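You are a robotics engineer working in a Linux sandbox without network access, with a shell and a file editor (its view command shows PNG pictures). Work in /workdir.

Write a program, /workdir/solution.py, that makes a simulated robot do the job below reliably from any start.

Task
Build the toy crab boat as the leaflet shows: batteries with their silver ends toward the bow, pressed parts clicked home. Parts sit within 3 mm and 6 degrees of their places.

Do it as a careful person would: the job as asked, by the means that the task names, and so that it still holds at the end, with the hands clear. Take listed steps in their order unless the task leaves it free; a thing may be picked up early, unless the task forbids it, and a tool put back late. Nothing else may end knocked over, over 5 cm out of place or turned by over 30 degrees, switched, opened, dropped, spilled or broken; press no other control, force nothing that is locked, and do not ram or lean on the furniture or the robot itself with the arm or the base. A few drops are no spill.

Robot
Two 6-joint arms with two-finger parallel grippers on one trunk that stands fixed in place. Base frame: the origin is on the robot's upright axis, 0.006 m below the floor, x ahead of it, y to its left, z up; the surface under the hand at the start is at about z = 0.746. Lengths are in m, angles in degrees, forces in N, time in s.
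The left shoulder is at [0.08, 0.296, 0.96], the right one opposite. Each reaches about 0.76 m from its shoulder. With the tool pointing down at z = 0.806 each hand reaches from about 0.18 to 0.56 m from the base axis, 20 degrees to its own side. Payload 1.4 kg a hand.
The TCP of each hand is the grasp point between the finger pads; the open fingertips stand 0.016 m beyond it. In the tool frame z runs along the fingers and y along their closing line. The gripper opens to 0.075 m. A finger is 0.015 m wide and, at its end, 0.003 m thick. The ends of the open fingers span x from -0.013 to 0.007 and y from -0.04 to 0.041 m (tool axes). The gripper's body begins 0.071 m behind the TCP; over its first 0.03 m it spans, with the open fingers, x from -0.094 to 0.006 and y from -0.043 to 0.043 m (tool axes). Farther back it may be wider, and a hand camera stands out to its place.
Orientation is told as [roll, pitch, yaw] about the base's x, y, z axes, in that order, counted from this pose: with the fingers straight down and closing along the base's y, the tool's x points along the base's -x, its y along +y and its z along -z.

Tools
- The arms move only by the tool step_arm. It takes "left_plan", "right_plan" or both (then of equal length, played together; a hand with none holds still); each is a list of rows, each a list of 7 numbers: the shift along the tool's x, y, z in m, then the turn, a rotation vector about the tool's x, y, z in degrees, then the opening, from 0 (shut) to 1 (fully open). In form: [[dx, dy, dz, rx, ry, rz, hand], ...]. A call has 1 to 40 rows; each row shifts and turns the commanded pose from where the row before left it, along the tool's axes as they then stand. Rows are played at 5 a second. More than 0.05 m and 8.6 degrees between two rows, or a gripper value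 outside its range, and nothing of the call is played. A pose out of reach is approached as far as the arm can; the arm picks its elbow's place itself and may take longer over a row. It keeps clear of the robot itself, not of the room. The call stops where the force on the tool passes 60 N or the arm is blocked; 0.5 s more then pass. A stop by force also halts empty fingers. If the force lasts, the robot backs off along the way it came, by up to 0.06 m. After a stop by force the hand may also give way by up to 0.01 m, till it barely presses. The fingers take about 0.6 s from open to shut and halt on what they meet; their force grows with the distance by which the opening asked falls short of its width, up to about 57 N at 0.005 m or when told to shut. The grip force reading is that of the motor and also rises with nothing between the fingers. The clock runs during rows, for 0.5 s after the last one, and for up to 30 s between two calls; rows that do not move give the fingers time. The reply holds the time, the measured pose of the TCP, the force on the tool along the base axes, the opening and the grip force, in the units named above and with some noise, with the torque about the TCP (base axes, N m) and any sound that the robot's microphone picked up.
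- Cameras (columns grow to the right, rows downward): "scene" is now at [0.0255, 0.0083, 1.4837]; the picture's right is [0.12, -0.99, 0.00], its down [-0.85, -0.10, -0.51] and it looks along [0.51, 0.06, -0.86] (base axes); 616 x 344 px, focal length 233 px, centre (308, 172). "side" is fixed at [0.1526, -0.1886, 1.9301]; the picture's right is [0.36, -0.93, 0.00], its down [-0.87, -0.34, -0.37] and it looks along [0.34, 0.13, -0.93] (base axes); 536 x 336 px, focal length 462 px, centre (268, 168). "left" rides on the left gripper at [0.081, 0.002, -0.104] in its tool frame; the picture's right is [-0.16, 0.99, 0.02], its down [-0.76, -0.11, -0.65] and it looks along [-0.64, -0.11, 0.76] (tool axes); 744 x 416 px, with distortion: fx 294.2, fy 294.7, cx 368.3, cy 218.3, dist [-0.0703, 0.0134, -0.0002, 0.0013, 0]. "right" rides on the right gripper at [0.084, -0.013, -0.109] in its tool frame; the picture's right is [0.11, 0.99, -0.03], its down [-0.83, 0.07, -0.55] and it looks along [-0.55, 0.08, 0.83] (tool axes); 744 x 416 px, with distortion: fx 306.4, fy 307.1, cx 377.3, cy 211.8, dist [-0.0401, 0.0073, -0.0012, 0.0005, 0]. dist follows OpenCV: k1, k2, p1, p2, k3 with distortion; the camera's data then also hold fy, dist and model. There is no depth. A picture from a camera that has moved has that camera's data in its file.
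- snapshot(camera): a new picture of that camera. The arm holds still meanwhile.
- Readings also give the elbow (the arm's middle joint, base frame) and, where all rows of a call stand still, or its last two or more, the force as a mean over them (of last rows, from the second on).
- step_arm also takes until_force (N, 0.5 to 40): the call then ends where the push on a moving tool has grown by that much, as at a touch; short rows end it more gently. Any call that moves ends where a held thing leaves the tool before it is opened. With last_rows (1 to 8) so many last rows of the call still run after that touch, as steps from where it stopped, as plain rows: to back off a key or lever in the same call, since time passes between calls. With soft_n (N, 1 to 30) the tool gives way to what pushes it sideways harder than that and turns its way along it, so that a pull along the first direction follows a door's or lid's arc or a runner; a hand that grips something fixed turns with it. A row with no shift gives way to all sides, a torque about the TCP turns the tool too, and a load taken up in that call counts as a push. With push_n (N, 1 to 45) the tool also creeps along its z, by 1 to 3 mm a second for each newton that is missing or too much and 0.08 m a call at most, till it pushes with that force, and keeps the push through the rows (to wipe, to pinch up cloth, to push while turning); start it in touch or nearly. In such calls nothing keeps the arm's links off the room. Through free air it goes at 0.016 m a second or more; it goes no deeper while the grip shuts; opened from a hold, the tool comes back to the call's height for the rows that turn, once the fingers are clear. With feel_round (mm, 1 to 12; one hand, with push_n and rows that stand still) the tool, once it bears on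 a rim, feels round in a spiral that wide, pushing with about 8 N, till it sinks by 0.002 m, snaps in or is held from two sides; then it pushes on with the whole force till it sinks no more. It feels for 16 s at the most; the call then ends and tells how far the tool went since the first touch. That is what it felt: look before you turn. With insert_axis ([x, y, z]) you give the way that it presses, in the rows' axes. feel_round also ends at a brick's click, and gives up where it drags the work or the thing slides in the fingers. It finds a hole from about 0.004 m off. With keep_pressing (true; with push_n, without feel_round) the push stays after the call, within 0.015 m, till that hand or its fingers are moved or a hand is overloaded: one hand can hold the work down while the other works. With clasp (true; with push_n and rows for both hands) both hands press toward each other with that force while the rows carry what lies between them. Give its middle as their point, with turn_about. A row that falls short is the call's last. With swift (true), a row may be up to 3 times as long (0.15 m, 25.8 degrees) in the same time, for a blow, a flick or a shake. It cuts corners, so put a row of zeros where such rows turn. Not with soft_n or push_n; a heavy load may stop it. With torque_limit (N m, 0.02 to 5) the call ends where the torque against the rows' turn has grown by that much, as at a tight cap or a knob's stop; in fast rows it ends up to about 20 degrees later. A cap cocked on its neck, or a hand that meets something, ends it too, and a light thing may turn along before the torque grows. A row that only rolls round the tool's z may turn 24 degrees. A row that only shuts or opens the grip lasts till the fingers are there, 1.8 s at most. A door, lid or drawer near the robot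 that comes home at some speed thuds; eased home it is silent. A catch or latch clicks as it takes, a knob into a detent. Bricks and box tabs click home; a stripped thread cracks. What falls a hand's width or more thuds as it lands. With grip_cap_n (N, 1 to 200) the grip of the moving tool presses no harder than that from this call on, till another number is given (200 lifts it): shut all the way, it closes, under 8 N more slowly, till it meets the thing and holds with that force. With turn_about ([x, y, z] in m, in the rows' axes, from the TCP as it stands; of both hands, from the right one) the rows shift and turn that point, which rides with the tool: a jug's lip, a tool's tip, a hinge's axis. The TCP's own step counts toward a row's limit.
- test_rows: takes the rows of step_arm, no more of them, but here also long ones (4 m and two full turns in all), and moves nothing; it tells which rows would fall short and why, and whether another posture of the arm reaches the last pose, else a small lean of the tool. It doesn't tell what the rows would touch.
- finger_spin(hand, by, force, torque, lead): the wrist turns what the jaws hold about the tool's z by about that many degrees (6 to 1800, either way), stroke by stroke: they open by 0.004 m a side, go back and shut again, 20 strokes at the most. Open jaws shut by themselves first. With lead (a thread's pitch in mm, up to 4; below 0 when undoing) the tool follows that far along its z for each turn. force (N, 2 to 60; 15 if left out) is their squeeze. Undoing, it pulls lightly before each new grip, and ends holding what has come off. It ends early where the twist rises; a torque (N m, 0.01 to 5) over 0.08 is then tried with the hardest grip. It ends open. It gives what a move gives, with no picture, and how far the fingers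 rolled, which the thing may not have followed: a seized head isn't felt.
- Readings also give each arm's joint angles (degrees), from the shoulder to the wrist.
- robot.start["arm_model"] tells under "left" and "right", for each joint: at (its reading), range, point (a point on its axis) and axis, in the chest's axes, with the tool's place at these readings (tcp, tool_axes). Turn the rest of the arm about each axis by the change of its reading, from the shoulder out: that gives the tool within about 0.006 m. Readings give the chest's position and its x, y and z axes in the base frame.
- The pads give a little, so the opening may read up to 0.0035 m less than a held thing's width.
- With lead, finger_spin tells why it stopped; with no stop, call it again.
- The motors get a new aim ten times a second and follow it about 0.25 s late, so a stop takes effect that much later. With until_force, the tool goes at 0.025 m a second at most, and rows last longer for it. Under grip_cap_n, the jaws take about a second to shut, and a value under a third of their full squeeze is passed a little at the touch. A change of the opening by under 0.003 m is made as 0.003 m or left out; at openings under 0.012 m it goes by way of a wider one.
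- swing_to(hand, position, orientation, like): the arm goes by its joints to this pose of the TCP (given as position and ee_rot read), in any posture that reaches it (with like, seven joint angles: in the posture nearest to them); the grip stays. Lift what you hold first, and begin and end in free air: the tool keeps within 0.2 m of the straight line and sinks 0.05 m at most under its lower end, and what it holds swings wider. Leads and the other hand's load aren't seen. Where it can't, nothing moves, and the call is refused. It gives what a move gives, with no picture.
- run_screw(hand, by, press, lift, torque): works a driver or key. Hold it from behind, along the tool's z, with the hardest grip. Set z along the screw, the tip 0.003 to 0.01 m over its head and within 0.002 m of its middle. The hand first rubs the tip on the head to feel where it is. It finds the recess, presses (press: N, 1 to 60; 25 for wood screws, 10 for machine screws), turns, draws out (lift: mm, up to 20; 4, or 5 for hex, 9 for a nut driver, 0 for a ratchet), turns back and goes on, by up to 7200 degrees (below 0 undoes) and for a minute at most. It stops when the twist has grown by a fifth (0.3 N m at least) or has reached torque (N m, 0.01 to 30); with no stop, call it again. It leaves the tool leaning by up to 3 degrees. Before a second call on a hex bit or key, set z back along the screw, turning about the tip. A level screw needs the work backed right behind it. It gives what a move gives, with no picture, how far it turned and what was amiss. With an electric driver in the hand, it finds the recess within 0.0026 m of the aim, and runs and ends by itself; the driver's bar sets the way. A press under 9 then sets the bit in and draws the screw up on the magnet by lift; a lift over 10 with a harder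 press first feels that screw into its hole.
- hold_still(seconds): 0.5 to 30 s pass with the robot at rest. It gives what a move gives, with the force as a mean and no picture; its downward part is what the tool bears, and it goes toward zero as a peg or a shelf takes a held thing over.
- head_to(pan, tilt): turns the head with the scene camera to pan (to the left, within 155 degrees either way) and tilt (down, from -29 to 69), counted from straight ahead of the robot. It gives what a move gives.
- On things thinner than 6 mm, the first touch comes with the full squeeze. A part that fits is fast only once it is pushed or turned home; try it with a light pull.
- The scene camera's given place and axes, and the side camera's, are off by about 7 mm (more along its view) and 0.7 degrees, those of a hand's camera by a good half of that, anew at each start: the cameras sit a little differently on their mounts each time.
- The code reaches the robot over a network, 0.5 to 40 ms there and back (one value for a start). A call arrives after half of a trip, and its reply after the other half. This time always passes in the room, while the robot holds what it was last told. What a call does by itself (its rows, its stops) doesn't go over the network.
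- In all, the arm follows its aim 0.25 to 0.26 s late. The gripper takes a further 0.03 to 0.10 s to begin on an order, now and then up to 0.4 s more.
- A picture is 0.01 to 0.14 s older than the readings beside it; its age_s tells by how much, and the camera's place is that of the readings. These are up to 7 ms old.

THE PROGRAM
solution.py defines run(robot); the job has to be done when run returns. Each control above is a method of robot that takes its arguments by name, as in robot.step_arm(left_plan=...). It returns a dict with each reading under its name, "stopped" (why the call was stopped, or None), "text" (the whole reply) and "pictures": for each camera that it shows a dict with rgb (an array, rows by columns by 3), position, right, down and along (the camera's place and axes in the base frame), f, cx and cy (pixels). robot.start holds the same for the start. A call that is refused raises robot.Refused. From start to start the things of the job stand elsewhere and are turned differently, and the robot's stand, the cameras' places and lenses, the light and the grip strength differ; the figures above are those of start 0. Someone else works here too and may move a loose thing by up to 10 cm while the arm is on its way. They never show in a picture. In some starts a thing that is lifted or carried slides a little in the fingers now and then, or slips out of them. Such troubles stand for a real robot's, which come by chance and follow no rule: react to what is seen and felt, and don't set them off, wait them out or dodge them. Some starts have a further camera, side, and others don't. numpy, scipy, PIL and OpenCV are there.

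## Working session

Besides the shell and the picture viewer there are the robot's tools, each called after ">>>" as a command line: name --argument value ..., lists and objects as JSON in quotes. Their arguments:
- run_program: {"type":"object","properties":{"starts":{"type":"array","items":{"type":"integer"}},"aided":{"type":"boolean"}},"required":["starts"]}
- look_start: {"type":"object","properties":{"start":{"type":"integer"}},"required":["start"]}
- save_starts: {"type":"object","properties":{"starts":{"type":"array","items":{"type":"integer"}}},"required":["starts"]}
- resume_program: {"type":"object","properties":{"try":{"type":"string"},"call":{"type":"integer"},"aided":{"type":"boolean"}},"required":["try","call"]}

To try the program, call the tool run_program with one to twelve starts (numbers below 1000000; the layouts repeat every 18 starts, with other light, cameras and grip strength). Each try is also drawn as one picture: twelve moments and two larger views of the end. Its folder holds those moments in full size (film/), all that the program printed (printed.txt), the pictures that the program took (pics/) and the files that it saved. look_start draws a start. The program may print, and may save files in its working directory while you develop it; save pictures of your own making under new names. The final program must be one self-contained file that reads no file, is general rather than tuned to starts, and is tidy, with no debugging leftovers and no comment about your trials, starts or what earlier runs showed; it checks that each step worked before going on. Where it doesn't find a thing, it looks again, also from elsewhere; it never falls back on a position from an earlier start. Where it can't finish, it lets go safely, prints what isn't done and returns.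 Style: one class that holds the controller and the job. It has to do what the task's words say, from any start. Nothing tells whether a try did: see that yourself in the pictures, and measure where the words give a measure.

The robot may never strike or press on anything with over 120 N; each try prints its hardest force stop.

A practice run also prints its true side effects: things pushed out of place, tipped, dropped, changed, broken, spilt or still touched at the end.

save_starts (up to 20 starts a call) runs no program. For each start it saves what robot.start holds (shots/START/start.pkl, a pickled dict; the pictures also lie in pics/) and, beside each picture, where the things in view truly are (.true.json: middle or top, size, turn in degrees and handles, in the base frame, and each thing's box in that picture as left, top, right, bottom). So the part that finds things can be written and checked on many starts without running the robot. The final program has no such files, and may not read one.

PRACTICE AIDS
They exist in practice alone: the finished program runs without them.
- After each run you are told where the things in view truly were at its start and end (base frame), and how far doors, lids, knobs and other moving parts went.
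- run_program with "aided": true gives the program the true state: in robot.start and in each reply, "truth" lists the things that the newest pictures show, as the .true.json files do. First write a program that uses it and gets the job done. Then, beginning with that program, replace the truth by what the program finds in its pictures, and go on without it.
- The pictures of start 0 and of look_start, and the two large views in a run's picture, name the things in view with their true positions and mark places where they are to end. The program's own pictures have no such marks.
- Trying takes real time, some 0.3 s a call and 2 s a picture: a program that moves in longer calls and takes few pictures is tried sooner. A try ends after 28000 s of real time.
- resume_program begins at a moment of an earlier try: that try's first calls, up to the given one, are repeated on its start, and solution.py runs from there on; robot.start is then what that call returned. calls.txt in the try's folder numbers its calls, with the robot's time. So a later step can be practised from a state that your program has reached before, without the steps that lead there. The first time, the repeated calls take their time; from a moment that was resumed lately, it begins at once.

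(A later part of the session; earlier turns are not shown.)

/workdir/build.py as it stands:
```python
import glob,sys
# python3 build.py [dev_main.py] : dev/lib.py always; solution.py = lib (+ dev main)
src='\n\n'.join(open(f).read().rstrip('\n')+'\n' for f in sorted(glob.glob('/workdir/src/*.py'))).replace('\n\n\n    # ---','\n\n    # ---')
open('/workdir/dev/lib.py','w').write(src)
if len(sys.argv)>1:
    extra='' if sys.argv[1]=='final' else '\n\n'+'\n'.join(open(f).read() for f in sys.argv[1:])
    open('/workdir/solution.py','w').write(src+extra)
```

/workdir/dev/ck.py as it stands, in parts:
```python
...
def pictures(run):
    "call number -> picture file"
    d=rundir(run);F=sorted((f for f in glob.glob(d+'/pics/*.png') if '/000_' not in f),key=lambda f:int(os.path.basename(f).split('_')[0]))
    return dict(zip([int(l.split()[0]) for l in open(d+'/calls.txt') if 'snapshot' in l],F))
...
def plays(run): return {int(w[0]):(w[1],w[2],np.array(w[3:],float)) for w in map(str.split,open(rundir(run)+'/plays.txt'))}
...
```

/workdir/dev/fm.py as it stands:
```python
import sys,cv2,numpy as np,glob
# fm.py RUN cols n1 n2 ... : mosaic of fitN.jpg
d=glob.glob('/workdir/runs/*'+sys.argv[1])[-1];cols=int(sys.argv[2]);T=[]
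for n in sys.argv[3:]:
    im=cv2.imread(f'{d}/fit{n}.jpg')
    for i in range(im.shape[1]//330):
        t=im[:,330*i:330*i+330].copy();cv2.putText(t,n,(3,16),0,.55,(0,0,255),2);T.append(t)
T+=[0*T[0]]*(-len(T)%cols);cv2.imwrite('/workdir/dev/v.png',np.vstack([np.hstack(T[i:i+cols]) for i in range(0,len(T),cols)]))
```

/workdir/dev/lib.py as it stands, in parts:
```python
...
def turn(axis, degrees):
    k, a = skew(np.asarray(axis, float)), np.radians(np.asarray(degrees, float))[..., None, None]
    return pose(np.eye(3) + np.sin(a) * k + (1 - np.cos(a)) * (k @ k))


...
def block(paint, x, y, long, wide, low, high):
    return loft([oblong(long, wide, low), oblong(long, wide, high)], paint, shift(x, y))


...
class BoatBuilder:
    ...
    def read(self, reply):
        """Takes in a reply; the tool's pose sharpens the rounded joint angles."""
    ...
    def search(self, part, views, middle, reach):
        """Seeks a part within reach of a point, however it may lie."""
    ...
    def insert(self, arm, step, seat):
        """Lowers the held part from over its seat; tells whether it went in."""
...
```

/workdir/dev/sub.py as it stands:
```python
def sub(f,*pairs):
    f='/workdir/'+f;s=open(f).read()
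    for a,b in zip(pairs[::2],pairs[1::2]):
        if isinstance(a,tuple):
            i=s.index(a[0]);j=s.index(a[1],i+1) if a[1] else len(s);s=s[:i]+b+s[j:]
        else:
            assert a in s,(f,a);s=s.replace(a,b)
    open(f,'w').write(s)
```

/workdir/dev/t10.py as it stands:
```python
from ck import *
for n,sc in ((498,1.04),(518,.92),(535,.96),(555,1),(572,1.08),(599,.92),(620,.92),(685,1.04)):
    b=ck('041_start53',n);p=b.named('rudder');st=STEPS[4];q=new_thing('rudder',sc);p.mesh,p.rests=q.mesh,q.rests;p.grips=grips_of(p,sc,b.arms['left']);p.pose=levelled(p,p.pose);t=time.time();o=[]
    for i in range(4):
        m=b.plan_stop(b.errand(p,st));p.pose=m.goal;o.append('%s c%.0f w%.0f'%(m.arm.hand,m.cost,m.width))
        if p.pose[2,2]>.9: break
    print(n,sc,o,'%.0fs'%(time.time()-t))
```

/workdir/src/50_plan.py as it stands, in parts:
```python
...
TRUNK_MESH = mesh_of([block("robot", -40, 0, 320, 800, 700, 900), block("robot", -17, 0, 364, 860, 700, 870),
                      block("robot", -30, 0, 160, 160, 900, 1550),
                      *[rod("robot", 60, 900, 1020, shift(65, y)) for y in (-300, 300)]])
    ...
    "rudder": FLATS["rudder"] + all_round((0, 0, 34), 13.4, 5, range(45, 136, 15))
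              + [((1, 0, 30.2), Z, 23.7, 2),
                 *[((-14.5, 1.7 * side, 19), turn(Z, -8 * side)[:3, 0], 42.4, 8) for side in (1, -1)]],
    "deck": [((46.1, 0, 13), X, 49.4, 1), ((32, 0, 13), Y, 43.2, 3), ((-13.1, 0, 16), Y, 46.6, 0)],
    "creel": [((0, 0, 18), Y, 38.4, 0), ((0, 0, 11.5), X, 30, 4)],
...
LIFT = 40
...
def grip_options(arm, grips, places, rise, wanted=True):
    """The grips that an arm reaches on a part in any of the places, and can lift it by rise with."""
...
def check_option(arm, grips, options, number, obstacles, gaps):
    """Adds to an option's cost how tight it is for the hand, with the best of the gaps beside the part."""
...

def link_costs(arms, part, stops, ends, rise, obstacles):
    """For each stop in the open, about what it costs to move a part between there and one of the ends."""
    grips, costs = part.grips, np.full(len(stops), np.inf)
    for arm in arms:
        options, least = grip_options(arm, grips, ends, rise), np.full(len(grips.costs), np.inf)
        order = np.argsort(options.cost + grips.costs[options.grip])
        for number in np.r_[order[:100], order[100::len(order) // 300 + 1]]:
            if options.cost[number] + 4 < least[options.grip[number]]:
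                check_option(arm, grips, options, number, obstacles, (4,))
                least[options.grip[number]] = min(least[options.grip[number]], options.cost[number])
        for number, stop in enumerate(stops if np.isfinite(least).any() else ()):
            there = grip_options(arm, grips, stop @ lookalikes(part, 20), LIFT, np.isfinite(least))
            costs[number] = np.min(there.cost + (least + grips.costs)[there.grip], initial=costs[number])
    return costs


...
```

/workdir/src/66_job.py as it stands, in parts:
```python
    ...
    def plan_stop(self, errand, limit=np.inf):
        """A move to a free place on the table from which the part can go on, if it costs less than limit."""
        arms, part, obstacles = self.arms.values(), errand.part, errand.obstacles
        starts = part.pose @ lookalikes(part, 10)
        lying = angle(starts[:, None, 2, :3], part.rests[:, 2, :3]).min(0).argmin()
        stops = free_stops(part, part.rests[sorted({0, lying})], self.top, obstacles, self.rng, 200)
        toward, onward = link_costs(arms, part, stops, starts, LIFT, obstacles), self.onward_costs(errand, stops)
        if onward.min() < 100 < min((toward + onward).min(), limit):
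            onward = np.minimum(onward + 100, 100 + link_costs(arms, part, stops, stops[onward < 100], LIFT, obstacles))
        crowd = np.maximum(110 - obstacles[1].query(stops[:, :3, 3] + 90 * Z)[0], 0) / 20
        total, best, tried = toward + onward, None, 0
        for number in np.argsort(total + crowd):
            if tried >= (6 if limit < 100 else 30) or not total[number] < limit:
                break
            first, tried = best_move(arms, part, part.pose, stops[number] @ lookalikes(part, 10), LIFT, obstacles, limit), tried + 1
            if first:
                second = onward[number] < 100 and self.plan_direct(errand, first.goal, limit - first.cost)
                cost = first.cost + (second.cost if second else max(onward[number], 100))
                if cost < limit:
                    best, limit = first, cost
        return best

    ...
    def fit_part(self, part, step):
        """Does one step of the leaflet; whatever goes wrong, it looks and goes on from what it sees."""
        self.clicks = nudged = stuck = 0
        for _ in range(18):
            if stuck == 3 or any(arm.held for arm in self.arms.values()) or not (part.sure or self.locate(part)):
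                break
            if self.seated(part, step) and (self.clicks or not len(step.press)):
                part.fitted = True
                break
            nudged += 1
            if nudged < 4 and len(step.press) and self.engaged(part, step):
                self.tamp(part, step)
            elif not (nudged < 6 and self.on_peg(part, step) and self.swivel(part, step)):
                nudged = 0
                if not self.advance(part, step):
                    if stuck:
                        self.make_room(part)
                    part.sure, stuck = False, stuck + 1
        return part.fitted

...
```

```bash
cd /workdir && cat > /tmp/e1.py <<'EOF'
import sys;sys.path.insert(0,'/workdir/dev')
from sub import sub
sub('src/50_plan.py',
'''              + [((1, 0, 30.2), Z, 23.7, 2),
                 *[((-14.5, 1.7 * side, 19), turn(Z, -8 * side)[:3, 0], 42.4, 8) for side in (1, -1)]],
''','''              + [((-14.5, y, 19), turn(Z, -8 * np.sign(y))[:3, 0], 42.4, 4 * abs(y)) for y in (-2.4, -1.7, 1.7, 2.4)]
              + [((1, 0, 30.2), Z, 23.7, 2)],
''',
('def link_costs','        for number, stop in'),
'''def link_costs(arms, part, stops, ends, rise, obstacles=None):
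    """For each stop in the open, about what it costs to move a part between there and one of the ends."""
    grips, costs = part.grips, np.full(len(stops), np.inf)
    for arm in arms:
        options, least = grip_options(arm, grips, ends, rise), np.full(len(grips.costs), np.inf)
        order = np.argsort(options.cost + grips.costs[options.grip])
        if not obstacles:
            np.minimum.at(least, options.grip, options.cost + 3)
        for number in np.r_[order[:200], order[200::len(order) // 300 + 1]]:
            if options.cost[number] + 4 < least[options.grip[number]]:
                check_option(arm, grips, options, number, obstacles, (4,))
                least[options.grip[number]] = min(least[options.grip[number]], options.cost[number])
''',
'block("robot", -30, 0, 160, 160, 900, 1550)','block("robot", -20, 0, 180, 180, 900, 1550)')
sub('src/66_job.py','stops[onward < 100], LIFT, obstacles))','stops[onward < 100], LIFT))','for _ in range(18):','for _ in range(26):')
EOF
python3 /tmp/e1.py && python3 build.py && cd dev && timeout 570 python3 t10.py; ./l1 041_start28 574 700 | head -70
```

```text
498 1.04 ['left c27 w44'] 1s
518 0.92 ['left c15 w22', 'left c32 w39'] 4s
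535 0.96 ['left c15 w23', 'left c30 w41'] 6s
555 1 ['left c14 w24', 'left c28 w42'] 6s
572 1.08 ['left c33 w46'] 2s
599 0.92 ['left c33 w39'] 2s
620 0.92 ['left c15 w22', 'left c15 w22', 'left c15 w22', 'left c32 w39'] 11s
685 1.04 ['left c15 w25', 'left c27 w44'] 6s
574 pick creel [353.4 61.2 0] up[0 -0 1] hd84 right c11 w41 op57 tilt 30>30 to[525 -14.2 80]
579 refit [63] [204] mv [0.3 2.8 0] 1.2 c
586 picked True op 40.6 37.9
593 refit [46 63] [330 1052] mv [-0.5 -0.7 -0.7] 3.5 c [-0.2 -0.2 0.2] [-0 -0 0.1] [-0.2 0.1 0.2]
598 refit [46 61] [330 1031] mv [-0.5 -0.8 -0.8] 4.3 c [-0.1 -0.2 0.2] [0 0 0.1] [-0.1 0.2 0.2]
608 settle 10 4.0
610 refit [48 61] [325 994] mv [-0.5 -0.5 -0.8] 4.8 c [-0.2 -0 0.2] [0.1 -0.2 -0.1] [-0.1 0.2 0.2]
620 settle 10 2.2
622 refit [46 61] [331 1000] mv [-0.7 -1 -0.7] 5.9 c [-0.3 -0.1 0.2] [0.2 -0.1 -0.1] [-0.1 0.2 0.1]
632 settle 10 5.2
634 inserted False [-0.9 -0.3 6.2 2.8 2.9 0.4] entry 5.7
645 settle 10 3.5
647 inserted False [0.8 -0 6.6 2.3 2.3 1] entry 5.7
658 settle 10 2.4
660 inserted False [1.7 -0.8 7.2 2.4 2.2 0] entry 5.7
671 settle 10 3.4
673 inserted False [0.9 -1.6 7.4 3.5 3 -0.4] entry 5.7
684 settle 10 3.0
686 inserted False [2.5 -2 7.7 3.8 3 -0.1] entry 5.7
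689 refit [49 61] [326 993] mv [-0.6 -0.6 -0.7] 4.4 c [-0.2 -0.1 0.2] [0.1 -0.1 0] [-0.1 0.2 0.1]
699 settle 10 4.2
```

```bash
cd /workdir/dev && cat pq; python3 - <<'EOF'
from ck import *
np.set_printoptions(precision=2)
P=plays('041_start28')
for n in list(range(590,634)):
    if n in P:
        k,h,v=P[n];print(n,k[:4],h[0],'q',v[12:18].round(1),'lead',(v[18:24]-v[:6]).round(1),'mv',v[12:18]-v[:6])
EOF
sed -n 40,111p ../src/10_arm.py
```

```text
#!/usr/bin/env python3
import numpy as np,sys
np.set_printoptions(precision=1,suppress=True,linewidth=200)
import re
for l in open(f'/workdir/runs/{sys.argv[1]}/plays.txt'):
    w=l.split()
    if int(sys.argv[2])<=int(w[0])<=int(sys.argv[3]):
        x=np.array(w[3:],float);print(re.sub(r'\[ ','[',re.sub(' +',' ',' '.join(map(str,(w[0],w[1][:4],w[2][0],'q',x[12:18],'left',x[18:24]-x[12:18],'F',x[24:27]))))))
590 glid l q [-16.1  43.5  74.4  40.9 -31.6  39.6] lead [-54.1  55.2 -15.8 -27.6 -32.8  39.6] mv [-54.22  53.94 -14.96 -26.85 -31.78  39.29]
594 sett r q [26.2 58.4 47.2 56.7 22.1 49. ] lead [ 0.2  2.1 -0.1 -2.4  1.5 -0.9] mv [ 0.01  0.97 -0.39 -1.5   0.7  -0.12]
595 sett r q [26.2 58.3 47.3 57.1 21.8 48.5] lead [ 0.2  0.8 -0.2  1.5 -0.9 -1.1] mv [ 0.01 -0.07  0.08  0.36 -0.27 -0.5 ]
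596 sett r q [26.2 58.3 47.2 57.5 21.8 48.5] lead [ 0.2  0.8 -0.2  1.3 -0.4 -0.3] mv [-0.01  0.03 -0.1   0.39  0.    0.02]
599 sett r q [26.2 58.4 47.1 57.6 21.9 49. ] lead [ 0.2  0.7 -0.2  0.5  1.1  1.1] mv [ 0.    0.08 -0.14  0.1   0.1   0.53]
600 sett r q [26.2 58.5 46.9 57.9 22.  49.1] lead [ 0.2  0.6 -0.2  0.4  1.1  0.8] mv [-0.01  0.1  -0.17  0.31  0.05  0.09]
601 sett r q [25.5 58.5 47.2 56.8 24.1 49.1] lead [-1.1  1.6 -0.2 -1.5  3.3  0.3] mv [-0.73 -0.04  0.27 -1.06  2.11  0.02]
602 sett r q [25.5 58.3 47.9 56.8 23.5 49.2] lead [-0.2  0.8 -0.2  1.4 -1.1  0.3] mv [ 0.02 -0.19  0.72 -0.04 -0.58  0.03]
603 sett r q [25.5 58.4 47.7 57.1 23.8 49. ] lead [-0.2  0.8 -0.2  0.5  1.1 -0.9] mv [-0.02  0.12 -0.19  0.28  0.28 -0.14]
604 sett r q [25.5 58.4 47.8 57.  24.1 49.5] lead [-0.2  0.6 -0.1  0.2  1.1  0.9] mv [ 0.03 -0.04  0.09 -0.06  0.3   0.46]
605 sett r q [25.5 58.3 47.8 57.  24.1 49.5] lead [-0.2  0.7 -0.2  0.3 -0.9  0.7] mv [-0.01 -0.02  0.03 -0.01  0.    0.05]
606 sett r q [25.5 58.2 48.6 56.9 23.7 49.5] lead [-0.2  0.7 -0.2  0.3 -1.1  0.8] mv [ 0.02 -0.16  0.75 -0.14 -0.42 -0.02]
607 sett r q [25.5 58.3 48.3 56.7 23.6 48.9] lead [-0.2  0.8 -0.2 -1.6 -0.8 -1.1] mv [ 0.01  0.15 -0.26 -0.19 -0.09 -0.63]
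608 sett r q [25.5 58.3 48.4 56.  23.6 48.9] lead [-0.2  0.6 -0.1 -1.5 -0.4 -0.3] mv [-0.02 -0.03  0.06 -0.7   0.02  0.02]
611 sett r q [24.6 58.3 48.3 55.9 25.3 48.1] lead [-1.2  0.6 -0.2 -0.5  2.6 -1.5] mv [-0.93  0.05 -0.1  -0.09  1.73 -0.82]
612 sett r q [24.6 58.4 48.3 56.8 25.7 49. ] lead [-0.2  0.6 -0.1  1.4  1.5  1.4] mv [-0.    0.04  0.01  0.88  0.41  0.91]
613 sett r q [24.6 58.2 48.5 55.7 25.8 49. ] lead [-0.2  0.5 -0.1 -1.5  1.2  0.3] mv [ 0.02 -0.15  0.21 -1.05  0.06  0.05]
614 sett r q [24.6 58.3 48.9 55.7 26.  49.1] lead [-0.2  0.7 -0.2  1.3  1.2  0.7] mv [-0.01  0.04  0.37 -0.04  0.2   0.05]
615 sett r q [24.6 58.2 49.  56.  25.8 48.3] lead [-0.2  0.7 -0.2  0.5 -0.9 -1.6] mv [ 0.01 -0.09  0.16  0.33 -0.2  -0.77]
616 sett r q [24.6 58.2 48.9 55.4 25.7 48.2] lead [-0.2  0.7 -0.2 -1.3 -0.8 -0.3] mv [ 0.    0.05 -0.08 -0.61 -0.11 -0.09]
617 sett r q [24.6 58.2 49.  55.8 25.8 48.6] lead [-0.2  0.7 -0.1  1.4  1.1  1.3] mv [ 0.04 -0.02  0.03  0.42  0.08  0.36]
618 sett r q [24.6 58.3 48.9 55.9 25.8 49.3] lead [-0.2  0.7 -0.2  0.5  0.5  1.3] mv [-0.03  0.04 -0.08  0.06 -0.01  0.71]
619 sett r q [24.6 58.3 48.8 56.  25.9 49.2] lead [-0.2  0.7 -0.1  0.4  1.2 -0.9] mv [ 0.    0.07 -0.13  0.09  0.13 -0.08]
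620 sett r q [24.6 58.3 48.9 55.9 25.9 48.8] lead [-0.2  0.6 -0.1  0.3  0.5 -1.1] mv [-0.03 -0.03  0.1  -0.13 -0.01 -0.41]
623 sett r q [24.6 58.4 48.7 56.  25.9 48.8] lead [-0.2  0.6 -0.2  0.5  1.1 -0.3] mv [ 0.    0.06 -0.12  0.11  0.03  0.01]
624 sett r q [24.5 58.3 48.8 56.  25.9 48.8] lead [-0.2  0.6 -0.1  0.4  0.5 -0.8] mv [-0.04 -0.02  0.04 -0.01 -0.01 -0.02]
625 sett r q [24.6 58.3 48.8 56.  26.3 49.4] lead [-0.1  0.6 -0.1  0.4  1.3  0.9] mv [ 0.02 -0.03  0.03  0.04  0.38  0.61]
626 sett r q [24.6 58.3 48.8 56.  26.2 49.4] lead [-0.1  0.6 -0.2  0.3 -0.9  0.7] mv [ 0.01 -0.01  0.   -0.01 -0.08 -0.01]
627 sett r q [24.6 58.2 49.  55.8 25.8 49.4] lead [-0.2  0.6 -0.2  0.3 -0.9  0.8] mv [ 0.01 -0.11  0.21 -0.16 -0.4   0.02]
628 sett r q [24.6 58.3 48.8 56.  26.1 49.8] lead [-0.2  0.7 -0.2  0.5  1.2  0.9] mv [ 0.02  0.09 -0.19  0.13  0.32  0.38]
629 sett r q [24.6 58.2 48.9 56.  26.  49.3] lead [-0.2  0.6 -0.1  0.4 -0.8 -1.2] mv [-0.05 -0.04  0.09  0.03 -0.11 -0.48]
630 sett r q [24.6 58.3 48.9 56.  26.1 49.8] lead [-0.1  0.7 -0.2  0.3  1.1  1. ] mv [ 0.02  0.01 -0.04  0.02  0.05  0.5 ]
631 sett r q [24.6 58.4 48.7 56.4 26.2 49.8] lead [-0.2  0.7 -0.2  0.3  1.1  0.3] mv [ 0.01  0.12 -0.21  0.37  0.16  0.02]
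632 sett r q [24.6 58.3 48.7 56.3 25.8 49.1] lead [-0.2  0.5 -0.1 -1.2 -0.9 -1.5] mv [ 0.05 -0.04  0.05 -0.08 -0.39 -0.74]
633 bow r q [24.6 58.6 48.9 56.  25.8 48.9] lead [-0.2  2.2 -0.2 -0.5 -0.4 -0.3] mv [-0.03  0.23  0.19 -0.27 -0.01 -0.15]

def joint_lines(frames):
    """A point on each joint's axis, and the axis."""
    return frames[..., :6, :3, 3], (frames[..., :6, :3, :3] @ JOINT_AXES[:, :, None])[..., 0]


def jacobian(frames, point):
    """Shift of a point and turn (radians) for a degree of each joint."""
    at, axes = joint_lines(frames)
    return np.radians(np.concatenate([np.cross(axes, point[..., None, :] - at), axes], -1)).swapaxes(-1, -2)


def gravity_torque(frames):
    """What the arm's own weight asks of each joint, in N m."""
    at, axes = joint_lines(frames)
    middles = [(at[..., j, :] + at[..., j + 1, :]) / 2 for j in (1, 2, 3, 4)]
    middles.append(carry(frames[..., 5, :, :], (0, 0, -70)))
    torque = np.zeros(at.shape[:-1])
    for link, (mass, middle) in enumerate(zip((1.4, 1.0, 0.45, 0.4, 0.6), middles), 1):
        torque += dot(np.cross(middle[..., None, :] - at, -0.0098 * mass * Z), axes) * (np.arange(6) <= link)
    return torque


def friction_lead(joints, way):
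    """How far the motors' aim has to be ahead of joints that are to slide this way (1, 0 or -1 for each)."""
    torque = gravity_torque(arm_frames(np.eye(4), joints))
    return way * (FRICTION[0] + FRICTION[1] * abs(torque)) + FRICTION[2] * torque


def solve_arm(root, tool):
    """The joint angles that give a tool pose; the elbow is straight where it is out of reach."""
    tool = inverse(root) @ tool
    x, z = tool[..., :3, 0], tool[..., :3, 2]
    wrist = tool[..., :3, 3] - 166.3 * z - 44 * x
    yaw = np.arctan2(wrist[..., 1], wrist[..., 0])
    c, s = np.cos(yaw), np.sin(yaw)
    pitch = np.arctan2(-z[..., 0] * c - z[..., 1] * s, -z[..., 2])
    roll = np.arcsin(np.clip(z[..., 1] * c - z[..., 0] * s, -1, 1))
    out = length(wrist[..., :2]) + 74 * np.sin(pitch) - 20
    up = wrist[..., 2] + 74 * np.cos(pitch)
    upper, fore = 264, np.hypot(245, 60)
    bend = np.arccos(np.clip((out ** 2 + up ** 2 - upper ** 2 - fore ** 2) / (2 * upper * fore), -1, 1))
    shoulder = np.arctan2(out, up) - np.arctan2(fore * np.sin(bend), upper + fore * np.cos(bend))
    elbow = bend + np.arctan2(60, 245)
    ahead = np.stack([np.cos(pitch) * c, np.cos(pitch) * s, -np.sin(pitch)], -1)
    spin = np.arctan2(dot(x, np.cross(z, ahead)), -dot(x, ahead))
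    return np.degrees(np.stack([yaw, shoulder, elbow, pitch - shoulder - elbow + np.pi, roll, spin], -1))


def joint_room(joints):
    """How far the tightest joint is from its limit."""
    return np.minimum(joints - JOINT_LOW, JOINT_HIGH - joints).min(-1)


def reach_doubt(joints):
    """How unsure the readings are of the reach of a nearly straight arm."""
    return 0.35 * np.maximum(47 - joints[..., 2], 0)


def elbow_jitter(joints):
    """How far off the elbow's motor is aimed, as the robot meets each new aim to half a millimetre only."""
    return 0.11 / np.sin(np.radians(max(joints[2] - 13.8, 10)) / 2)


def in_steps(postures, far, turned):
    """The way from the first posture through the others, in steps that shift and turn the tool by at most so much."""
    way = []
    for one, two in zip(postures, postures[1:]):
        tools = tool_pose(np.eye(4), np.linspace(one, two, 9))
        shifts, turns = apart(tools[:-1], tools[1:])
        way.append(np.linspace(one, two, int(8 * max(shifts.max() / far, turns.max() / turned)) + 2)[1:])
    return np.vstack(way)
```

```bash
cd /workdir/dev && ls ../runs/041_start28/fit*.jpg | sed 's/.*fit//;s/.jpg//' | sort -n | awk '$1>570 && $1<1330' | tr '\n' ' '; python3 fm.py 041_start28 2 593 622 689 773; ./l1 041_start28 773 1327 | grep -v "settle" | cut -c1-110
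```

```text
579 593 598 610 622 689 701 713 773 778 790 797 809 821 888 900 912 981 993 1005 1025 1030 1042 1050 1062 1074 1141 1153 1165 1235 1258 1263 1277 1288 1300 1309 1327 773 refit [45 64] [330 1110] mv [0 -0.5 1.6] 1.0 c [-0.1 0.5 -0.8] [-0.2 0.2 -1.3] [-0.2 0.6 -0.9]
773 misfit [-2.4 -0.1 4.3 -0.2 9.6 2.5]
773 pick creel [524.3 -16.4 83.1] up[-0.2 -0 1] hd83 right c12 w41 op57 tilt 30>40 to[524.6 -14 79.8]
778 refit [52] [175] mv [-0.3 -0.5 0.6] 0.4 c
783 picked True op 40.6 38.0
790 refit [57 62] [332 949] mv [-0.1 0.7 -1.2] 6.0 c [-0.1 -0.3 0.2] [0 0.2 0.5] [0.1 0 0.2]
797 refit [52 62] [339 892] mv [-0.2 0.2 -0.9] 5.5 c [-0.2 -0.3 0.4] [0.1 0.1 0] [-0.1 0.1 0.2]
809 refit [53 61] [302 838] mv [0 0.2 0.3] 1.0 c [0 -0.2 0.2] [0.1 0 0.1] [0 0 0.2]
821 refit [54 62] [300 830] mv [-0.1 -1 0.7] 0.8 c [-0 -0.2 0.4] [0 0.1 -0.1] [-0.1 0.1 0.2]
833 inserted False [0.3 -0.5 5.3 -4.1 -2.9 -0.1] entry 5.7
846 inserted False [-0.2 -0.6 5.4 -3.9 -2.8 -0.6] entry 5.7
859 inserted False [0.4 -0.1 5.5 -4 -3.1 -0.9] entry 5.7
872 inserted False [-0 -1.5 6.3 -4.7 -3 -0.2] entry 5.7
885 inserted False [0 -0.3 5.7 -4.5 -3.1 0.3] entry 5.7
888 refit [48 61] [287 783] mv [0.4 2.2 -0.3] 3.1 c [0.1 -0.1 0] [0.2 -0 0.2] [0.2 0 0.1]
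900 refit [56 62] [292 839] mv [0.1 0.4 0.1] 0.4 c [0 -0.1 0.1] [0 0 0.1] [-0 -0 0.1]
912 refit [55 60] [296 833] mv [-0.1 -1.1 0.6] 1.7 c [0.1 -0.2 0.3] [0.1 0.1 0] [0 0 0.2]
924 inserted False [1 -0.8 6.1 -5.1 -2.2 -0.3] entry 5.7
937 inserted False [-1.6 -1.2 5.7 -5.4 -1.6 -0.2] entry 5.7
950 inserted False [0.7 -1 6.2 -5.5 -2.2 0.1] entry 5.7
963 inserted False [-0.2 -1.6 5.7 -4.7 -3.1 -0.2] entry 5.7
976 inserted False [-0.9 -1.4 5.4 -4.5 -3.3 -0.1] entry 5.7
981 refit [55 65] [239 965] mv [0.1 -0.1 0.6] 1.0 c [-0.1 -0.1 0.2] [0.1 0 0] [-0.1 0.2 0.1]
993 refit [52 65] [234 959] mv [0.1 -0.1 0.5] 0.6 c [-0 -0.2 0.2] [0 0.1 0] [-0.1 0.1 0]
1005 refit [53 66] [242 955] mv [0.1 0.2 0.6] 1.6 c [-0.1 -0 0.2] [0 -0 -0] [-0.2 0.2 0.1]
1019 pressed False [3] op 40.8
1019 inserted True [-0.6 -0.3 2.8 -4.3 -4.7 -1] entry 5.7
1025 refit [63 68] [193 1028] mv [-0.1 -0.1 -0.1] 0.2 c [-0 -0 0] [0.1 -0 0.1] [-0.1 0 0.2]
1025 misfit [1.9 -0.1 -0 -0.3 -8.9 -0.1]
1025 pick creel [524.5 -13.5 78.9] up[0.2 -0 1] hd80 right c14 w41 op57 tilt 39>30 to[524.1 -15.3 79.9]
1030 refit [58] [137] mv [-0.8 -1.3 -0.5] 0.5 c
1035 picked True op 40.6 37.8
1042 refit [53 67] [342 1045] mv [0.1 1.5 -0.1] 5.2 c [-0 0 0.1] [-0 -0.1 0.1] [-0.1 0 0.1]
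1050 refit [54 64] [349 1017] mv [-0.3 -0.1 0.4] 6.2 c [-0.2 -0.2 0.1] [0.1 0.1 0.3] [-0.1 0 0.2]
1062 refit [50 64] [343 995] mv [-0.2 0.7 0.2] 0.8 c [-0.2 -0 0.2] [0.1 -0.1 0] [-0.1 0.2 0.1]
1074 refit [59 66] [350 983] mv [-0.2 0.1 0.2] 0.1 c [-0.2 -0.1 0.2] [0.1 0 0] [-0.1 0.2 0.1]
1086 inserted False [1.1 -1.2 8.6 5.7 5.7 0.5] entry 5.7
1099 inserted False [0.4 -0.7 8.3 4.8 5.4 1.6] entry 5.7
1112 inserted False [1.5 -1.6 7.9 4.9 4.9 1.6] entry 5.7
1125 inserted False [1.7 0.5 8.1 5 4.7 1.8] entry 5.7
1138 inserted False [0.2 0.5 7.6 4.6 4.3 2] entry 5.7
1141 refit [62 65] [343 989] mv [-0.2 0.2 0.4] 0.7 c [-0.3 -0.2 0.2] [0.1 -0 0.1] [-0.1 0.2 0.1]
1153 refit [61 66] [343 986] mv [-0.1 0.2 0.3] 0.5 c [-0.2 -0.1 0.2] [0.1 -0 0.1] [-0.1 0.2 0.1]
1165 refit [61 64] [341 1016] mv [-0.3 0.2 0.5] 1.0 c [-0.3 -0.1 0.2] [0.1 -0.1 -0] [-0.1 0.2 0.1]
1177 inserted False [-1.1 1.2 4.8 3.4 2.8 1.4] entry 5.7
1190 inserted False [0.7 0.5 6.8 2.7 2.5 1.4] entry 5.7
1203 inserted False [-0.9 0.2 6.2 1.9 3.2 0.1] entry 5.7
1216 inserted False [1.5 -0.4 6.7 2.2 1.4 0.4] entry 5.7
1229 inserted False [-0.7 1.8 5.7 2.1 1.7 1] entry 5.7
1235 refit [62 61] [346 924] mv [0.1 0.3 0.4] 1.1 c [-0 -0.2 0.2] [0.1 0.1 0.1] [0.1 0.1 0.1]
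1242 inserted False [-0.2 -0.3 5.2 1.1 1 1] entry 5.7
1252 inserted True [-1 -0.1 0.9 1.8 1.2 -0.5] entry 5.7
1258 refit [59 64] [332 992] mv [-0 -0.2 0.2] 0.3 c [-0.1 -0.1 0] [0.1 0.2 0.1] [0.1 0.2 0.1]
1258 misfit [-0.5 0.1 0.2 -0.1 0.2 -0.3]
1258 ===== creel True
1258 ===== creel
1258 pick creel [479 285.5 -0.2] up[0 0 1] hd-148 left c8 w41 op57 tilt 5>5 to[305 77.6 0]
1263 refit [60] [195] mv [0.7 0.2 -0.1] 0.5 c
1274 picked True op 40.6 37.8
1277 refit [74] [180] mv [-0.2 0.5 -0.8] 1.1 c
1283 pick creel [307.1 76.9 0] up[0 0 1] hd82 right c12 w41 op57 tilt 35>35 to[532.9 26.9 79.5]
1288 refit [62] [203] mv [-1 -0.1 0.3] 1.1 c
1293 picked True op 40.6 37.3
1300 refit [61 62] [318 861] mv [-0.7 -2.1 -1.3] 1.6 c [-0.1 -0.1 -0.3] [0.2 0 -0.5] [-0 0.3 -0.1]
1309 refit [62 67] [308 823] mv [-1 -3 -0.6] 2.7 c [0 0.5 0] [0.4 -0.4 -0.1] [0 -0 0.3]
1321 inserted True [-0.1 -0.5 1.1 0.5 2.3 0.6] entry 5.7
1327 refit [65 65] [259 917] mv [0 -0.2 -0] 0.2 c [-0.1 0.6 0.1] [0.2 -0.3 -0.1] [-0.2 0.3 0.4]
1327 misfit [-0.5 -0.3 -0.4 -0.1 0.3 0.2]
1327 ===== creel True
1327 ===== drum
1327 pick drum [464.2 403.8 11.1] up[0 -0 1] hd-39 left c13 w18 op34 tilt 34>36 to[507.6 -102.4 94.4]
```

```bash
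cd /workdir/dev && python3 - <<'EOF'
import glob,re,numpy as np
for d in sorted(glob.glob('/workdir/runs/0[34]*'))[-12:]:
    try: L=open(d+'/log.txt').read().split('\n')
    except: continue
    out={};k=None
    for l in L:
        m=re.search(r'===== (.*)',l)
        if m and not m[1].endswith(('True','False')): k=m[1]+l.split()[0]
        m=re.search(r'inserted (\w+) \[(.*)\]',l)
        if m:
            v=np.array(m[2].split(),float);out.setdefault(k,[]).append('%s%.1f/%.0f'%('+' if m[1]=='True' else '',np.hypot(*v[:2]),np.hypot(*v[3:5])))
    for k,v in out.items():
        if len(v)>2: print(d[14:],k,' '.join(v[:12]))
EOF
./l1 041_start28 1493 1730 | grep -v "settle" | cut -c1-110 | head -30
```

```text
039_start34 roof2121 7.1/9 4.8/10 7.3/10 9.4/10 3.6/11 6.9/9 5.0/10 7.2/10 8.7/9 6.9/20 7.6/21 17.2/20
040_start20 ballast70 2.0/1 4.5/2 0.7/1 1.9/2 +3.7/1
040_start27 motor136 +1.5/0 +1.3/2 +1.0/1
040_start27 creel717 0.5/1 1.3/2 +0.2/2
040_start27 hatch875 1.8/2 1.4/2 +0.3/2
040_start27 mast991 0.9/1 0.1/1 +1.6/2
040_start27 green light1243 0.8/2 1.2/0 +1.2/0
040_start27 stack1308 1.2/1 0.8/1 1.7/1 +1.3/2
040_start29 creel407 0.4/1 0.6/2 0.8/1 1.8/1 1.3/2 0.3/1 1.4/1 1.7/2 1.6/1 1.9/2 0.5/3 1.9/3
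041_start28 creel555 0.9/4 0.8/3 1.9/3 1.8/5 3.2/5 2.2/7 3.7/8 5.8/8 +1.5/6 0.6/5 0.6/5 0.4/5
041_start28 drum1327 3.3/1 3.4/1 2.4/1 3.5/0 +1.3/1
041_start28 mast1467 3.6/6 3.6/5 4.0/6 5.0/6 4.4/6 2.5/6 4.1/7 3.2/7 3.8/7 3.8/7 +0.4/1
041_start28 wheelhouse1764 0.4/0 1.0/1 1.4/1 1.3/1 2.1/1 +0.9/1
041_start28 stack2032 0.8/1 1.9/0 +1.2/1
041_start41 ballast70 2.5/0 1.8/0 2.0/1 1.7/1 1.3/0 2.2/1 +0.4/1
041_start41 rudder498 1.4/1 0.7/1 +3.5/3
041_start41 creel796 2.1/2 0.3/2 0.4/1 0.9/1 0.6/1 +1.4/1
041_start41 hatch907 0.7/2 2.3/2 0.3/2 +1.0/3
041_start53 hatch1084 1.3/1 1.6/1 2.7/1 4.2/1 3.8/2 +0.4/2
041_start53 green light1511 0.7/2 1.0/1 +1.3/1
041_start53 stack1575 1.3/1 2.4/1 1.6/1 1.4/1 0.4/1 0.9/1 2.4/1 1.7/1 2.0/1 +1.7/2
1493 pick mast [415.5 67.5 0] up[-0 0 1] hd137 right c10 w8 op24 tilt 15>15 to[486.2 -213.3 78.9]
1499 refit [73] [227] mv [0.3 -0.6 0.1] 0.7 c
1504 picked True op 6.0 37.2
1512 refit [24 61] [155 779] mv [0.6 -1.3 0.3] 1.6 c [-0.2 -0.1 -0.1] [0.1 0.1 0.2] [-0.3 0.3 0.2]
1512 slid True 22 [1.6 1.6]
1524 refit [23 61] [153 766] mv [0.1 -1.7 0.6] 1.4 c [-0.4 -0.2 -0.1] [0.4 0.3 0] [-0.3 0.4 0.4]
1536 refit [24 60] [152 765] mv [0.7 -0.2 0.6] 1.0 c [-0.1 0.3 0.3] [0.1 -0.2 0.1] [-0.1 -0.1 0.1]
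1548 refit [24 59] [143 778] mv [0.5 -1.5 0.4] 1.2 c [-0.4 -0.5 -0] [0.3 0.7 0.3] [-0.3 0.7 0.6]
1560 inserted False [0.9 3.5 41.2 -5.9 2.5 2.6] entry 12.7
1573 inserted False [0.5 3.6 41.2 -5 2 2.5] entry 12.7
1586 inserted False [0.4 4 41.2 -5.3 2.1 2.5] entry 12.7
1599 inserted False [0.7 5 40.9 -5.5 2.2 2.6] entry 12.7
1612 inserted False [0.3 4.4 40.7 -4.9 2.5 1.6] entry 12.7
1615 refit [25 60] [152 773] mv [0.3 -1.7 0.6] 1.4 c [-0.1 0 -0.2] [0.1 0 0.2] [-0 0.2 0.2]
1627 refit [27 61] [134 771] mv [0.4 -0.5 1.2] 1.2 c [-0.4 0.3 0.2] [0.4 -0.2 -0.1] [-0.2 0.1 0.2]
1639 refit [23 61] [137 768] mv [0.3 -0.7 0.4] 1.2 c [-0.5 0.1 0.1] [0.6 0.1 -0.1] [-0.2 0.3 0.3]
1651 inserted False [0 2.5 40.2 -5.2 3.7 1.6] entry 12.7
1664 inserted False [0.7 4 40.5 -6.2 3 3] entry 12.7
1677 inserted False [0.4 3.2 40.5 -5.9 3 2.8] entry 12.7
1690 inserted False [0.4 3.8 40.5 -6.4 2.7 3.9] entry 12.7
1703 inserted False [0.8 3.7 40.5 -6.3 2.9 3.2] entry 12.7
1708 refit [14 65] [89 502] mv [0.5 -0.4 0.4] 0.6 c [0 0.4 0.3] [0.1 0 0] [0.1 -1.1 -0.5]
1708 slid False 22 [8.5 19.7]
1714 refit [4] [38] mv [-0.3 0.6 0.1] 0.3 c
1714 slid True 22 [9.8 16.1]
1727 search 14 2 0.62
1727 locate True [346.9 -233.2 8.2] up[1 -0.3 0.1] hd178
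1727 pick mast [346.9 -233.2 8.2] up[1 -0.3 0.1] hd178 right c21 w8 op24 tilt 27>60 to[493.8 -214.1 78.4]
1730 refit [61] [251] mv [-0 -0.5 0.9] 0.6 c
```

```bash
cd /workdir/dev && grep -h -A4 "pick mast" ../runs/04*/log.txt | grep "pick" | sed -E 's/.*(left|right) (c[0-9]+ w[0-9]+).*/\2/; s/.*picked//' | paste - - ; python3 - <<'EOF'
from ck import *
P=pictures('041_start28');ims=[cv2.imread(P[n]) for n in P if n in(1499,1511,1512,1548)]
cv2.imwrite('v.png',np.vstack([np.hstack(ims[:2]),np.hstack(ims[2:4])]))
Q=plays('041_start28')
for n in range(1500,1526):
    if n in Q: print(n,Q[n][0],Q[n][1],Q[n][2][24:])
EOF
```

```text
c29 w7	 True op 6.4 53.7
c11 w7	 True op 6.4 56.0
c14 w6	 True op 5.9 38.0
c10 w8	 True op 7.3 39.0
c10 w8	 True op 6.0 37.2
c21 w8	 True op 7.0 39.5
c12 w7	 True op 6.6 50.6
c21 w7	 True op 6.6 45.3
c12 w7	 True op 6.0 35.5
1500 glide right [-0.5  0.2  1.  22.6]
1501 glide right [ 0.4  0.4  1.6 22.6]
1502 set_fingers right [-0.8 -0.3  3.   7.3]
1503 set_fingers right [-0.8 -1.3  2.4  7. ]
1504 glide right [-1.   1.3 -1.8  6. ]
1506 glide right [-2.2 -0.2  2.2  6.2]
1508 glide right [ 1.8 -2.5 11.3  6.2]
1509 glide left [-0.1 -1.5  2.6  0. ]
1513 settle right [-5.1 -3.4 11.7  6.2]
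1514 settle right [-5.9 -4.1 12.2  6.2]
1515 settle right [-5.5 -3.5 11.2  6.2]
1516 settle right [-6.4 -4.3 13.5  6.2]
1517 settle right [-5.  -4.2 12.9  6.2]
1518 settle right [-4.2 -4.7 13.   6.2]
1519 settle right [-4.  -2.4 11.4  6.2]
1520 settle right [-6.4 -4.7 11.3  6.2]
1521 settle right [-5.6 -2.3 10.4  6.2]
1522 settle right [-5.5 -2.9 12.   6.2]
1525 settle right [-6.3 -4.8 11.1  6.2]
```

View /workdir/dev/v.png

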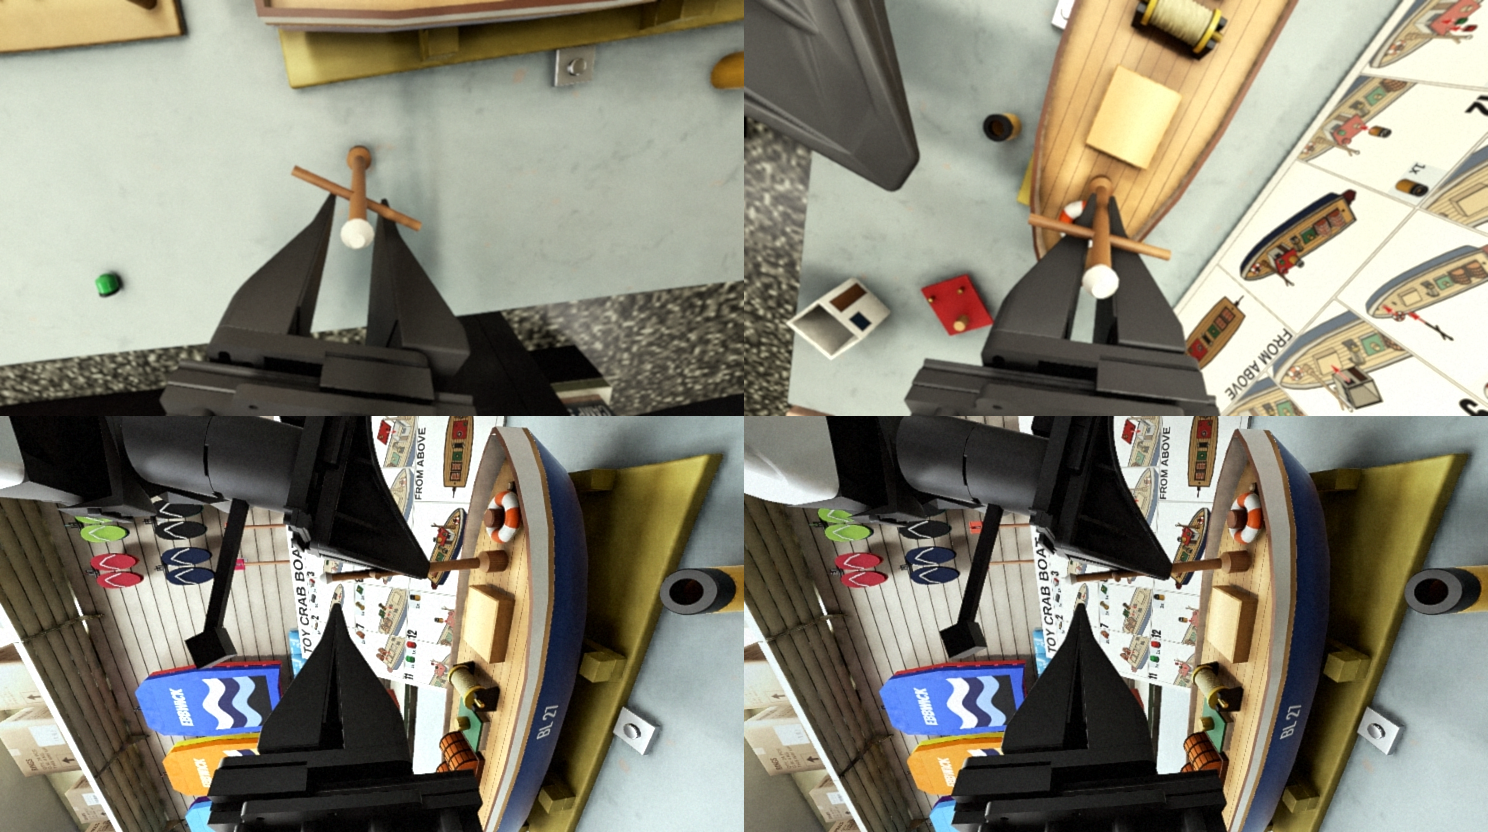

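```bash
cd /workdir/dev && ./l1 041_start53 1575 1731 | cut -c1-120 | head -40; ./pq 041_start53 1600 1601;  ./l1 041_start53 1084 1200 | cut -c1-120;./pq 041_start53 1120 1121; ./l1 041_start41 189 278 | cut -c1-120; ./l1 041_start28 1327 1397 | cut -c1-120
```

```text
1575 refit [48 61] [60 197] mv [0.1 -0.1 0.3] 0.3 c [-0.3 0.1 -1.6] [-0.4 0.2 0]
1575 misfit [0 0 0 0 0 0]
1575 ===== green light True
1575 ===== stack
1575 pick stack [299.3 -143.2 -0] up[0 0 1] hd-148 right c10 w22 op38 tilt 25>25 to[556.8 -123.5 124.4]
1578 refit [73] [135] mv [0 1.1 -0] 1.3 c
1583 picked True op 21.6 31.4
1590 refit [65 64] [146 364] mv [0.1 0.6 0.8] 0.4 c [0 0.2 -0.5] [-0.3 -0.2 -0.4] [-0.5 -0.4 0]
1595 refit [58 58] [144 344] mv [0.2 0.6 0.6] 0.3 c [0 0.2 -0.6] [-0.4 -0.3 -0.4] [-0.5 -0.3 0.1]
1605 settle 10 4.9
1607 refit [57 59] [142 331] mv [-0.1 0.5 0.8] 0.4 c [-0 0.2 -0.6] [-0.4 -0.2 -0.4] [-0.5 -0.2 0.1]
1612 inserted False [0.3 -1.3 12.6 0.4 -1 0] entry 12.5
1620 inserted False [-1.2 -2.1 12.6 0.3 -0.6 0.1] entry 12.5
1628 settle 7 0.9
1630 inserted False [0.6 -1.5 12.9 0.4 -1 0.3] entry 12.5
1638 settle 7 0.9
1640 inserted False [-0.7 -1.2 12.3 0.5 -0.7 0.1] entry 12.5
1651 settle 10 2.2
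1653 inserted False [0.1 0.4 12.6 0.7 -1.2 -0.3] entry 12.5
1656 refit [56 60] [146 339] mv [-0 0.5 0.9] 0.4 c [0 0.3 -0.6] [-0.4 -0.3 -0.4] [-0.6 -0.2 0.1]
1664 settle 8 1.1
1666 inserted False [-0.9 -0.2 11.1 0.9 -0.4 -0.1] entry 12.5
1677 settle 10 3.5
1679 inserted False [-1.9 1.5 11.7 1.2 -0.1 -0.2] entry 12.5
1689 settle 9 1.5
1691 inserted False [0.9 -1.4 11.9 0.5 -0.6 0] entry 12.5
1701 settle 9 1.2
1703 inserted False [0.6 -1.9 11.8 0.3 -0.5 0.2] entry 12.5
1714 settle 10 1.4
1717 inserted True [0.3 1.7 -0.5 1.5 -0.7 -0.1] entry 12.5
1723 refit [59 68] [207 243] mv [-0.2 -0.4 0.5] 0.3 c [0.3 0.6 -0.8] [0.1 0.2 -0.5] [-0.1 -0 -0.2]
1723 misfit [-0.2 0.3 0.6 0.2 0.2 -0.2]
1723 ===== stack True
1731 refit [14 31] [111 82] mv [0.6 -0.1 0] 2.1 c [0 0 -0.1] [-0 -0.1 -0.3] [-1.6 0.2 -0.1]
1731 misfit [0.1 0.4 0.9 -0.1 -0.1 -78.6] unsure
1731 ===== rudder
1600 sett r q [20.4 49.2 52.6 51.6 0. 0.8] left [-0. 0.7 -0.1 0.3 -0.6 -0.4] F [-1.3 -1. -0.3]
1601 sett r q [20.4 49.2 52.6 51.6 0.7 0.7] left [-0.1 0.7 -0.1 0.3 0.5 -0.2] F [-2.1 -0.5 -0.1]
1084 refit [64 68] [174 850] mv [-0.3 -0.2 0.4] 0.4 c [0.4 0.3 -0.3] [0.1 -0 -0] [0.2 0.1 -0.1]
1084 misfit [-0.1 -0.4 0.6 0.5 -0.1 0.2]
1084 ===== drum True
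1084 ===== hatch
1084 pick hatch [501.9 194.4 0.3] up[-0 -0 1] hd35 left c17 w12 op28 tilt 35>35 to[558.4 -34.2 77.5]
1089 refit [55] [104] mv [1.3 -1.2 -0.1] 0.3 c
1096 settle 5 4.1
1102 settle 5 2.6
1105 picked True op 12.0 32.1
1112 refit [41 67] [175 619] mv [-0.9 -0.1 0.7] 0.3 c [0 -0 0.1] [0.1 -0.1 -0] [0.1 0 0]
1118 refit [37 66] [179 592] mv [-0.6 -0 0.4] 0.3 c [0.1 0 -0] [-0 -0.1 0.4] [0.1 0.1 -0]
1124 settle 6 1.0
1126 refit [39 66] [178 588] mv [-0.8 0.2 0.5] 0.4 c [0.1 0.2 -0.1] [-0.1 -0.3 0.2] [0.1 0.4 -0.1]
1131 refit [38 65] [175 582] mv [-0.6 0 0.5] 0.1 c [0.1 0.1 -0] [-0.1 -0.1 0.4] [0.1 0.1 -0]
1137 inserted False [-1.3 0.3 5.2 0.1 -0.9 -1] entry 5.9
1144 inserted False [-1.5 0.4 5.2 0.2 -0.7 -0.7] entry 5.9
1155 settle 10 3.2
1157 inserted False [-2.3 -1.5 5.5 -0.2 -0.7 -0.2] entry 5.9
1168 settle 10 5.8
1170 inserted False [-3.1 -2.8 8.2 0.4 -0.8 0.2] entry 5.9
1181 settle 10 9.4
1183 inserted False [-3.8 0.1 5.3 1.5 -0.1 -0.4] entry 5.9
1186 refit [40 65] [192 647] mv [0.2 -0.1 0.3] 2.6 c [0.4 0.1 -0.3] [-0 -0.3 0.2] [0 0.2 0.1]
1196 settle 10 8.7
1198 refit [39 64] [171 627] mv [-0.1 0.3 0.7] 3.8 c [-0 0.4 -0.1] [-0.1 -0.3 0.2] [-0.1 0.4 -0.1]
1198 NOFIT
1120 sett l q [-36.8 67.7 31.9 51.3 21.3 30.3] left [-0.2 -1.6 0.4 -0.7 -0.5 -0.6] F [-1.9 1.7 -1.2]
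1121 sett l q [-36.8 67.6 32. 51.8 22.1 31.5] left [-0.2 -1.2 -0.3 1. 0.6 0.6] F [1.8 -0.9 -1.1]
189 locate True [502 -379.5 0.2] up[-0 -0 1] hd-82
189 pick ballast [502 -379.5 0.2] up[-0 -0 1] hd-82 right c11 w25 op41 tilt 1>0 to[546.6 -210.2 29.9]
192 refit [65] [82] mv [-0.2 0.3 0] 0.5 c
200 picked True op 25.3 39.6
208 boat [6 -0 0.1]
212 refit [41 59] [141 284] mv [-0.4 1.2 0.6] 0.4 c [-0.2 0.9 0.4] [0.1 -0.3 0] [-0.1 -1.1 -0.4]
218 settle 6 1.2
220 inserted False [1 -2.3 6.7 0.1 0.3 -0.6] entry 5.4
229 settle 8 1.2
231 inserted False [0.1 -1.8 6.4 -0.1 0.4 0.3] entry 5.4
239 inserted False [1.2 -1.6 6.4 -0.6 -0.1 -0.2] entry 5.4
247 settle 7 1.2
249 inserted False [0.7 -1.5 6.6 -0.8 0 0.6] entry 5.4
256 inserted False [-0 1.3 6.1 -0.4 -0 0] entry 5.4
259 refit [44 66] [130 310] mv [-0.3 0 0.3] 0.6 c [-0.1 -0.2 0.1] [-0 0.2 0.1] [-0.1 -0 -0.1]
265 inserted False [0.4 -2.2 6.1 -0.9 -0.7 -0] entry 5.4
272 inserted True [0.3 0.2 0.4 -0.4 -0.6 0.1] entry 5.4
278 refit [60 65] [132 249] mv [-0.1 -0.1 -0] 0.3 c [0.2 -0.1 0.1] [0.2 0.2 -0] [0.2 0 -0.2]
278 misfit [-0.1 0.3 0.2 -0 0 -0.3]
278 ===== ballast True
278 ===== motor
278 pick motor [483.3 150.4 -0.1] up[0 0 1] hd-84 left c19 w25 op41 tilt 40>40 to[544.6 -21.3 27.6]
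1327 refit [65 65] [259 917] mv [0 -0.2 -0] 0.2 c [-0.1 0.6 0.1] [0.2 -0.3 -0.1] [-0.2 0.3 0.4]
1327 misfit [-0.5 -0.3 -0.4 -0.1 0.3 0.2]
1327 ===== creel True
1327 ===== drum
1327 pick drum [464.2 403.8 11.1] up[0 -0 1] hd-39 left c13 w18 op34 tilt 34>36 to[507.6 -102.4 94.4]
1332 refit [57] [130] mv [-0.4 -0.8 0.5] 0.4 c
1337 picked True op 17.7 37.2
1344 refit [43 69] [158 776] mv [0.7 -0 -1.6] 1.3 c [0.5 0.3 -0.5] [-0.3 -0.3 0.2] [-0.3 0.2 0]
1349 refit [40 71] [164 772] mv [0.9 0 -1.6] 1.5 c [0.4 0.3 -0.4] [-0.3 -0.4 0.1] [-0.2 0.1 0.1]
1352 inserted False [3.3 0.3 13.9 -0.7 0.1 -0] entry 14.9
1360 settle 7 1.4
1362 inserted False [3.4 0.4 13.4 -0.5 -0.5 0.5] entry 14.9
1368 inserted False [1.4 -1.9 14.1 -0.9 0.3 0.1] entry 14.9
1376 settle 7 0.4
1378 inserted False [3.4 0.9 13.9 -0.4 -0.1 -0.1] entry 14.9
1387 settle 8 1.2
1391 pressed False [3] op 17.7
1391 inserted True [-1.2 -0.5 -1.2 -1.4 0.2 0.1] entry 14.9
1397 refit [51 70] [210 751] mv [-0.3 0.1 0.2] 0.7 c [0.5 0.1 -0.5] [0.1 -0.4 -0.3] [0 0 -0]
1397 misfit [-0 -0.4 0.3 -0.4 -0.1 -0.4]
1397 ===== drum True
1397 ===== hatch
1397 pick hatch [316.5 -558.7 -0] up[0 0 1] hd-170 right c11 w12 op28 tilt 20>20 to[516.4 -58.2 79.4]
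```

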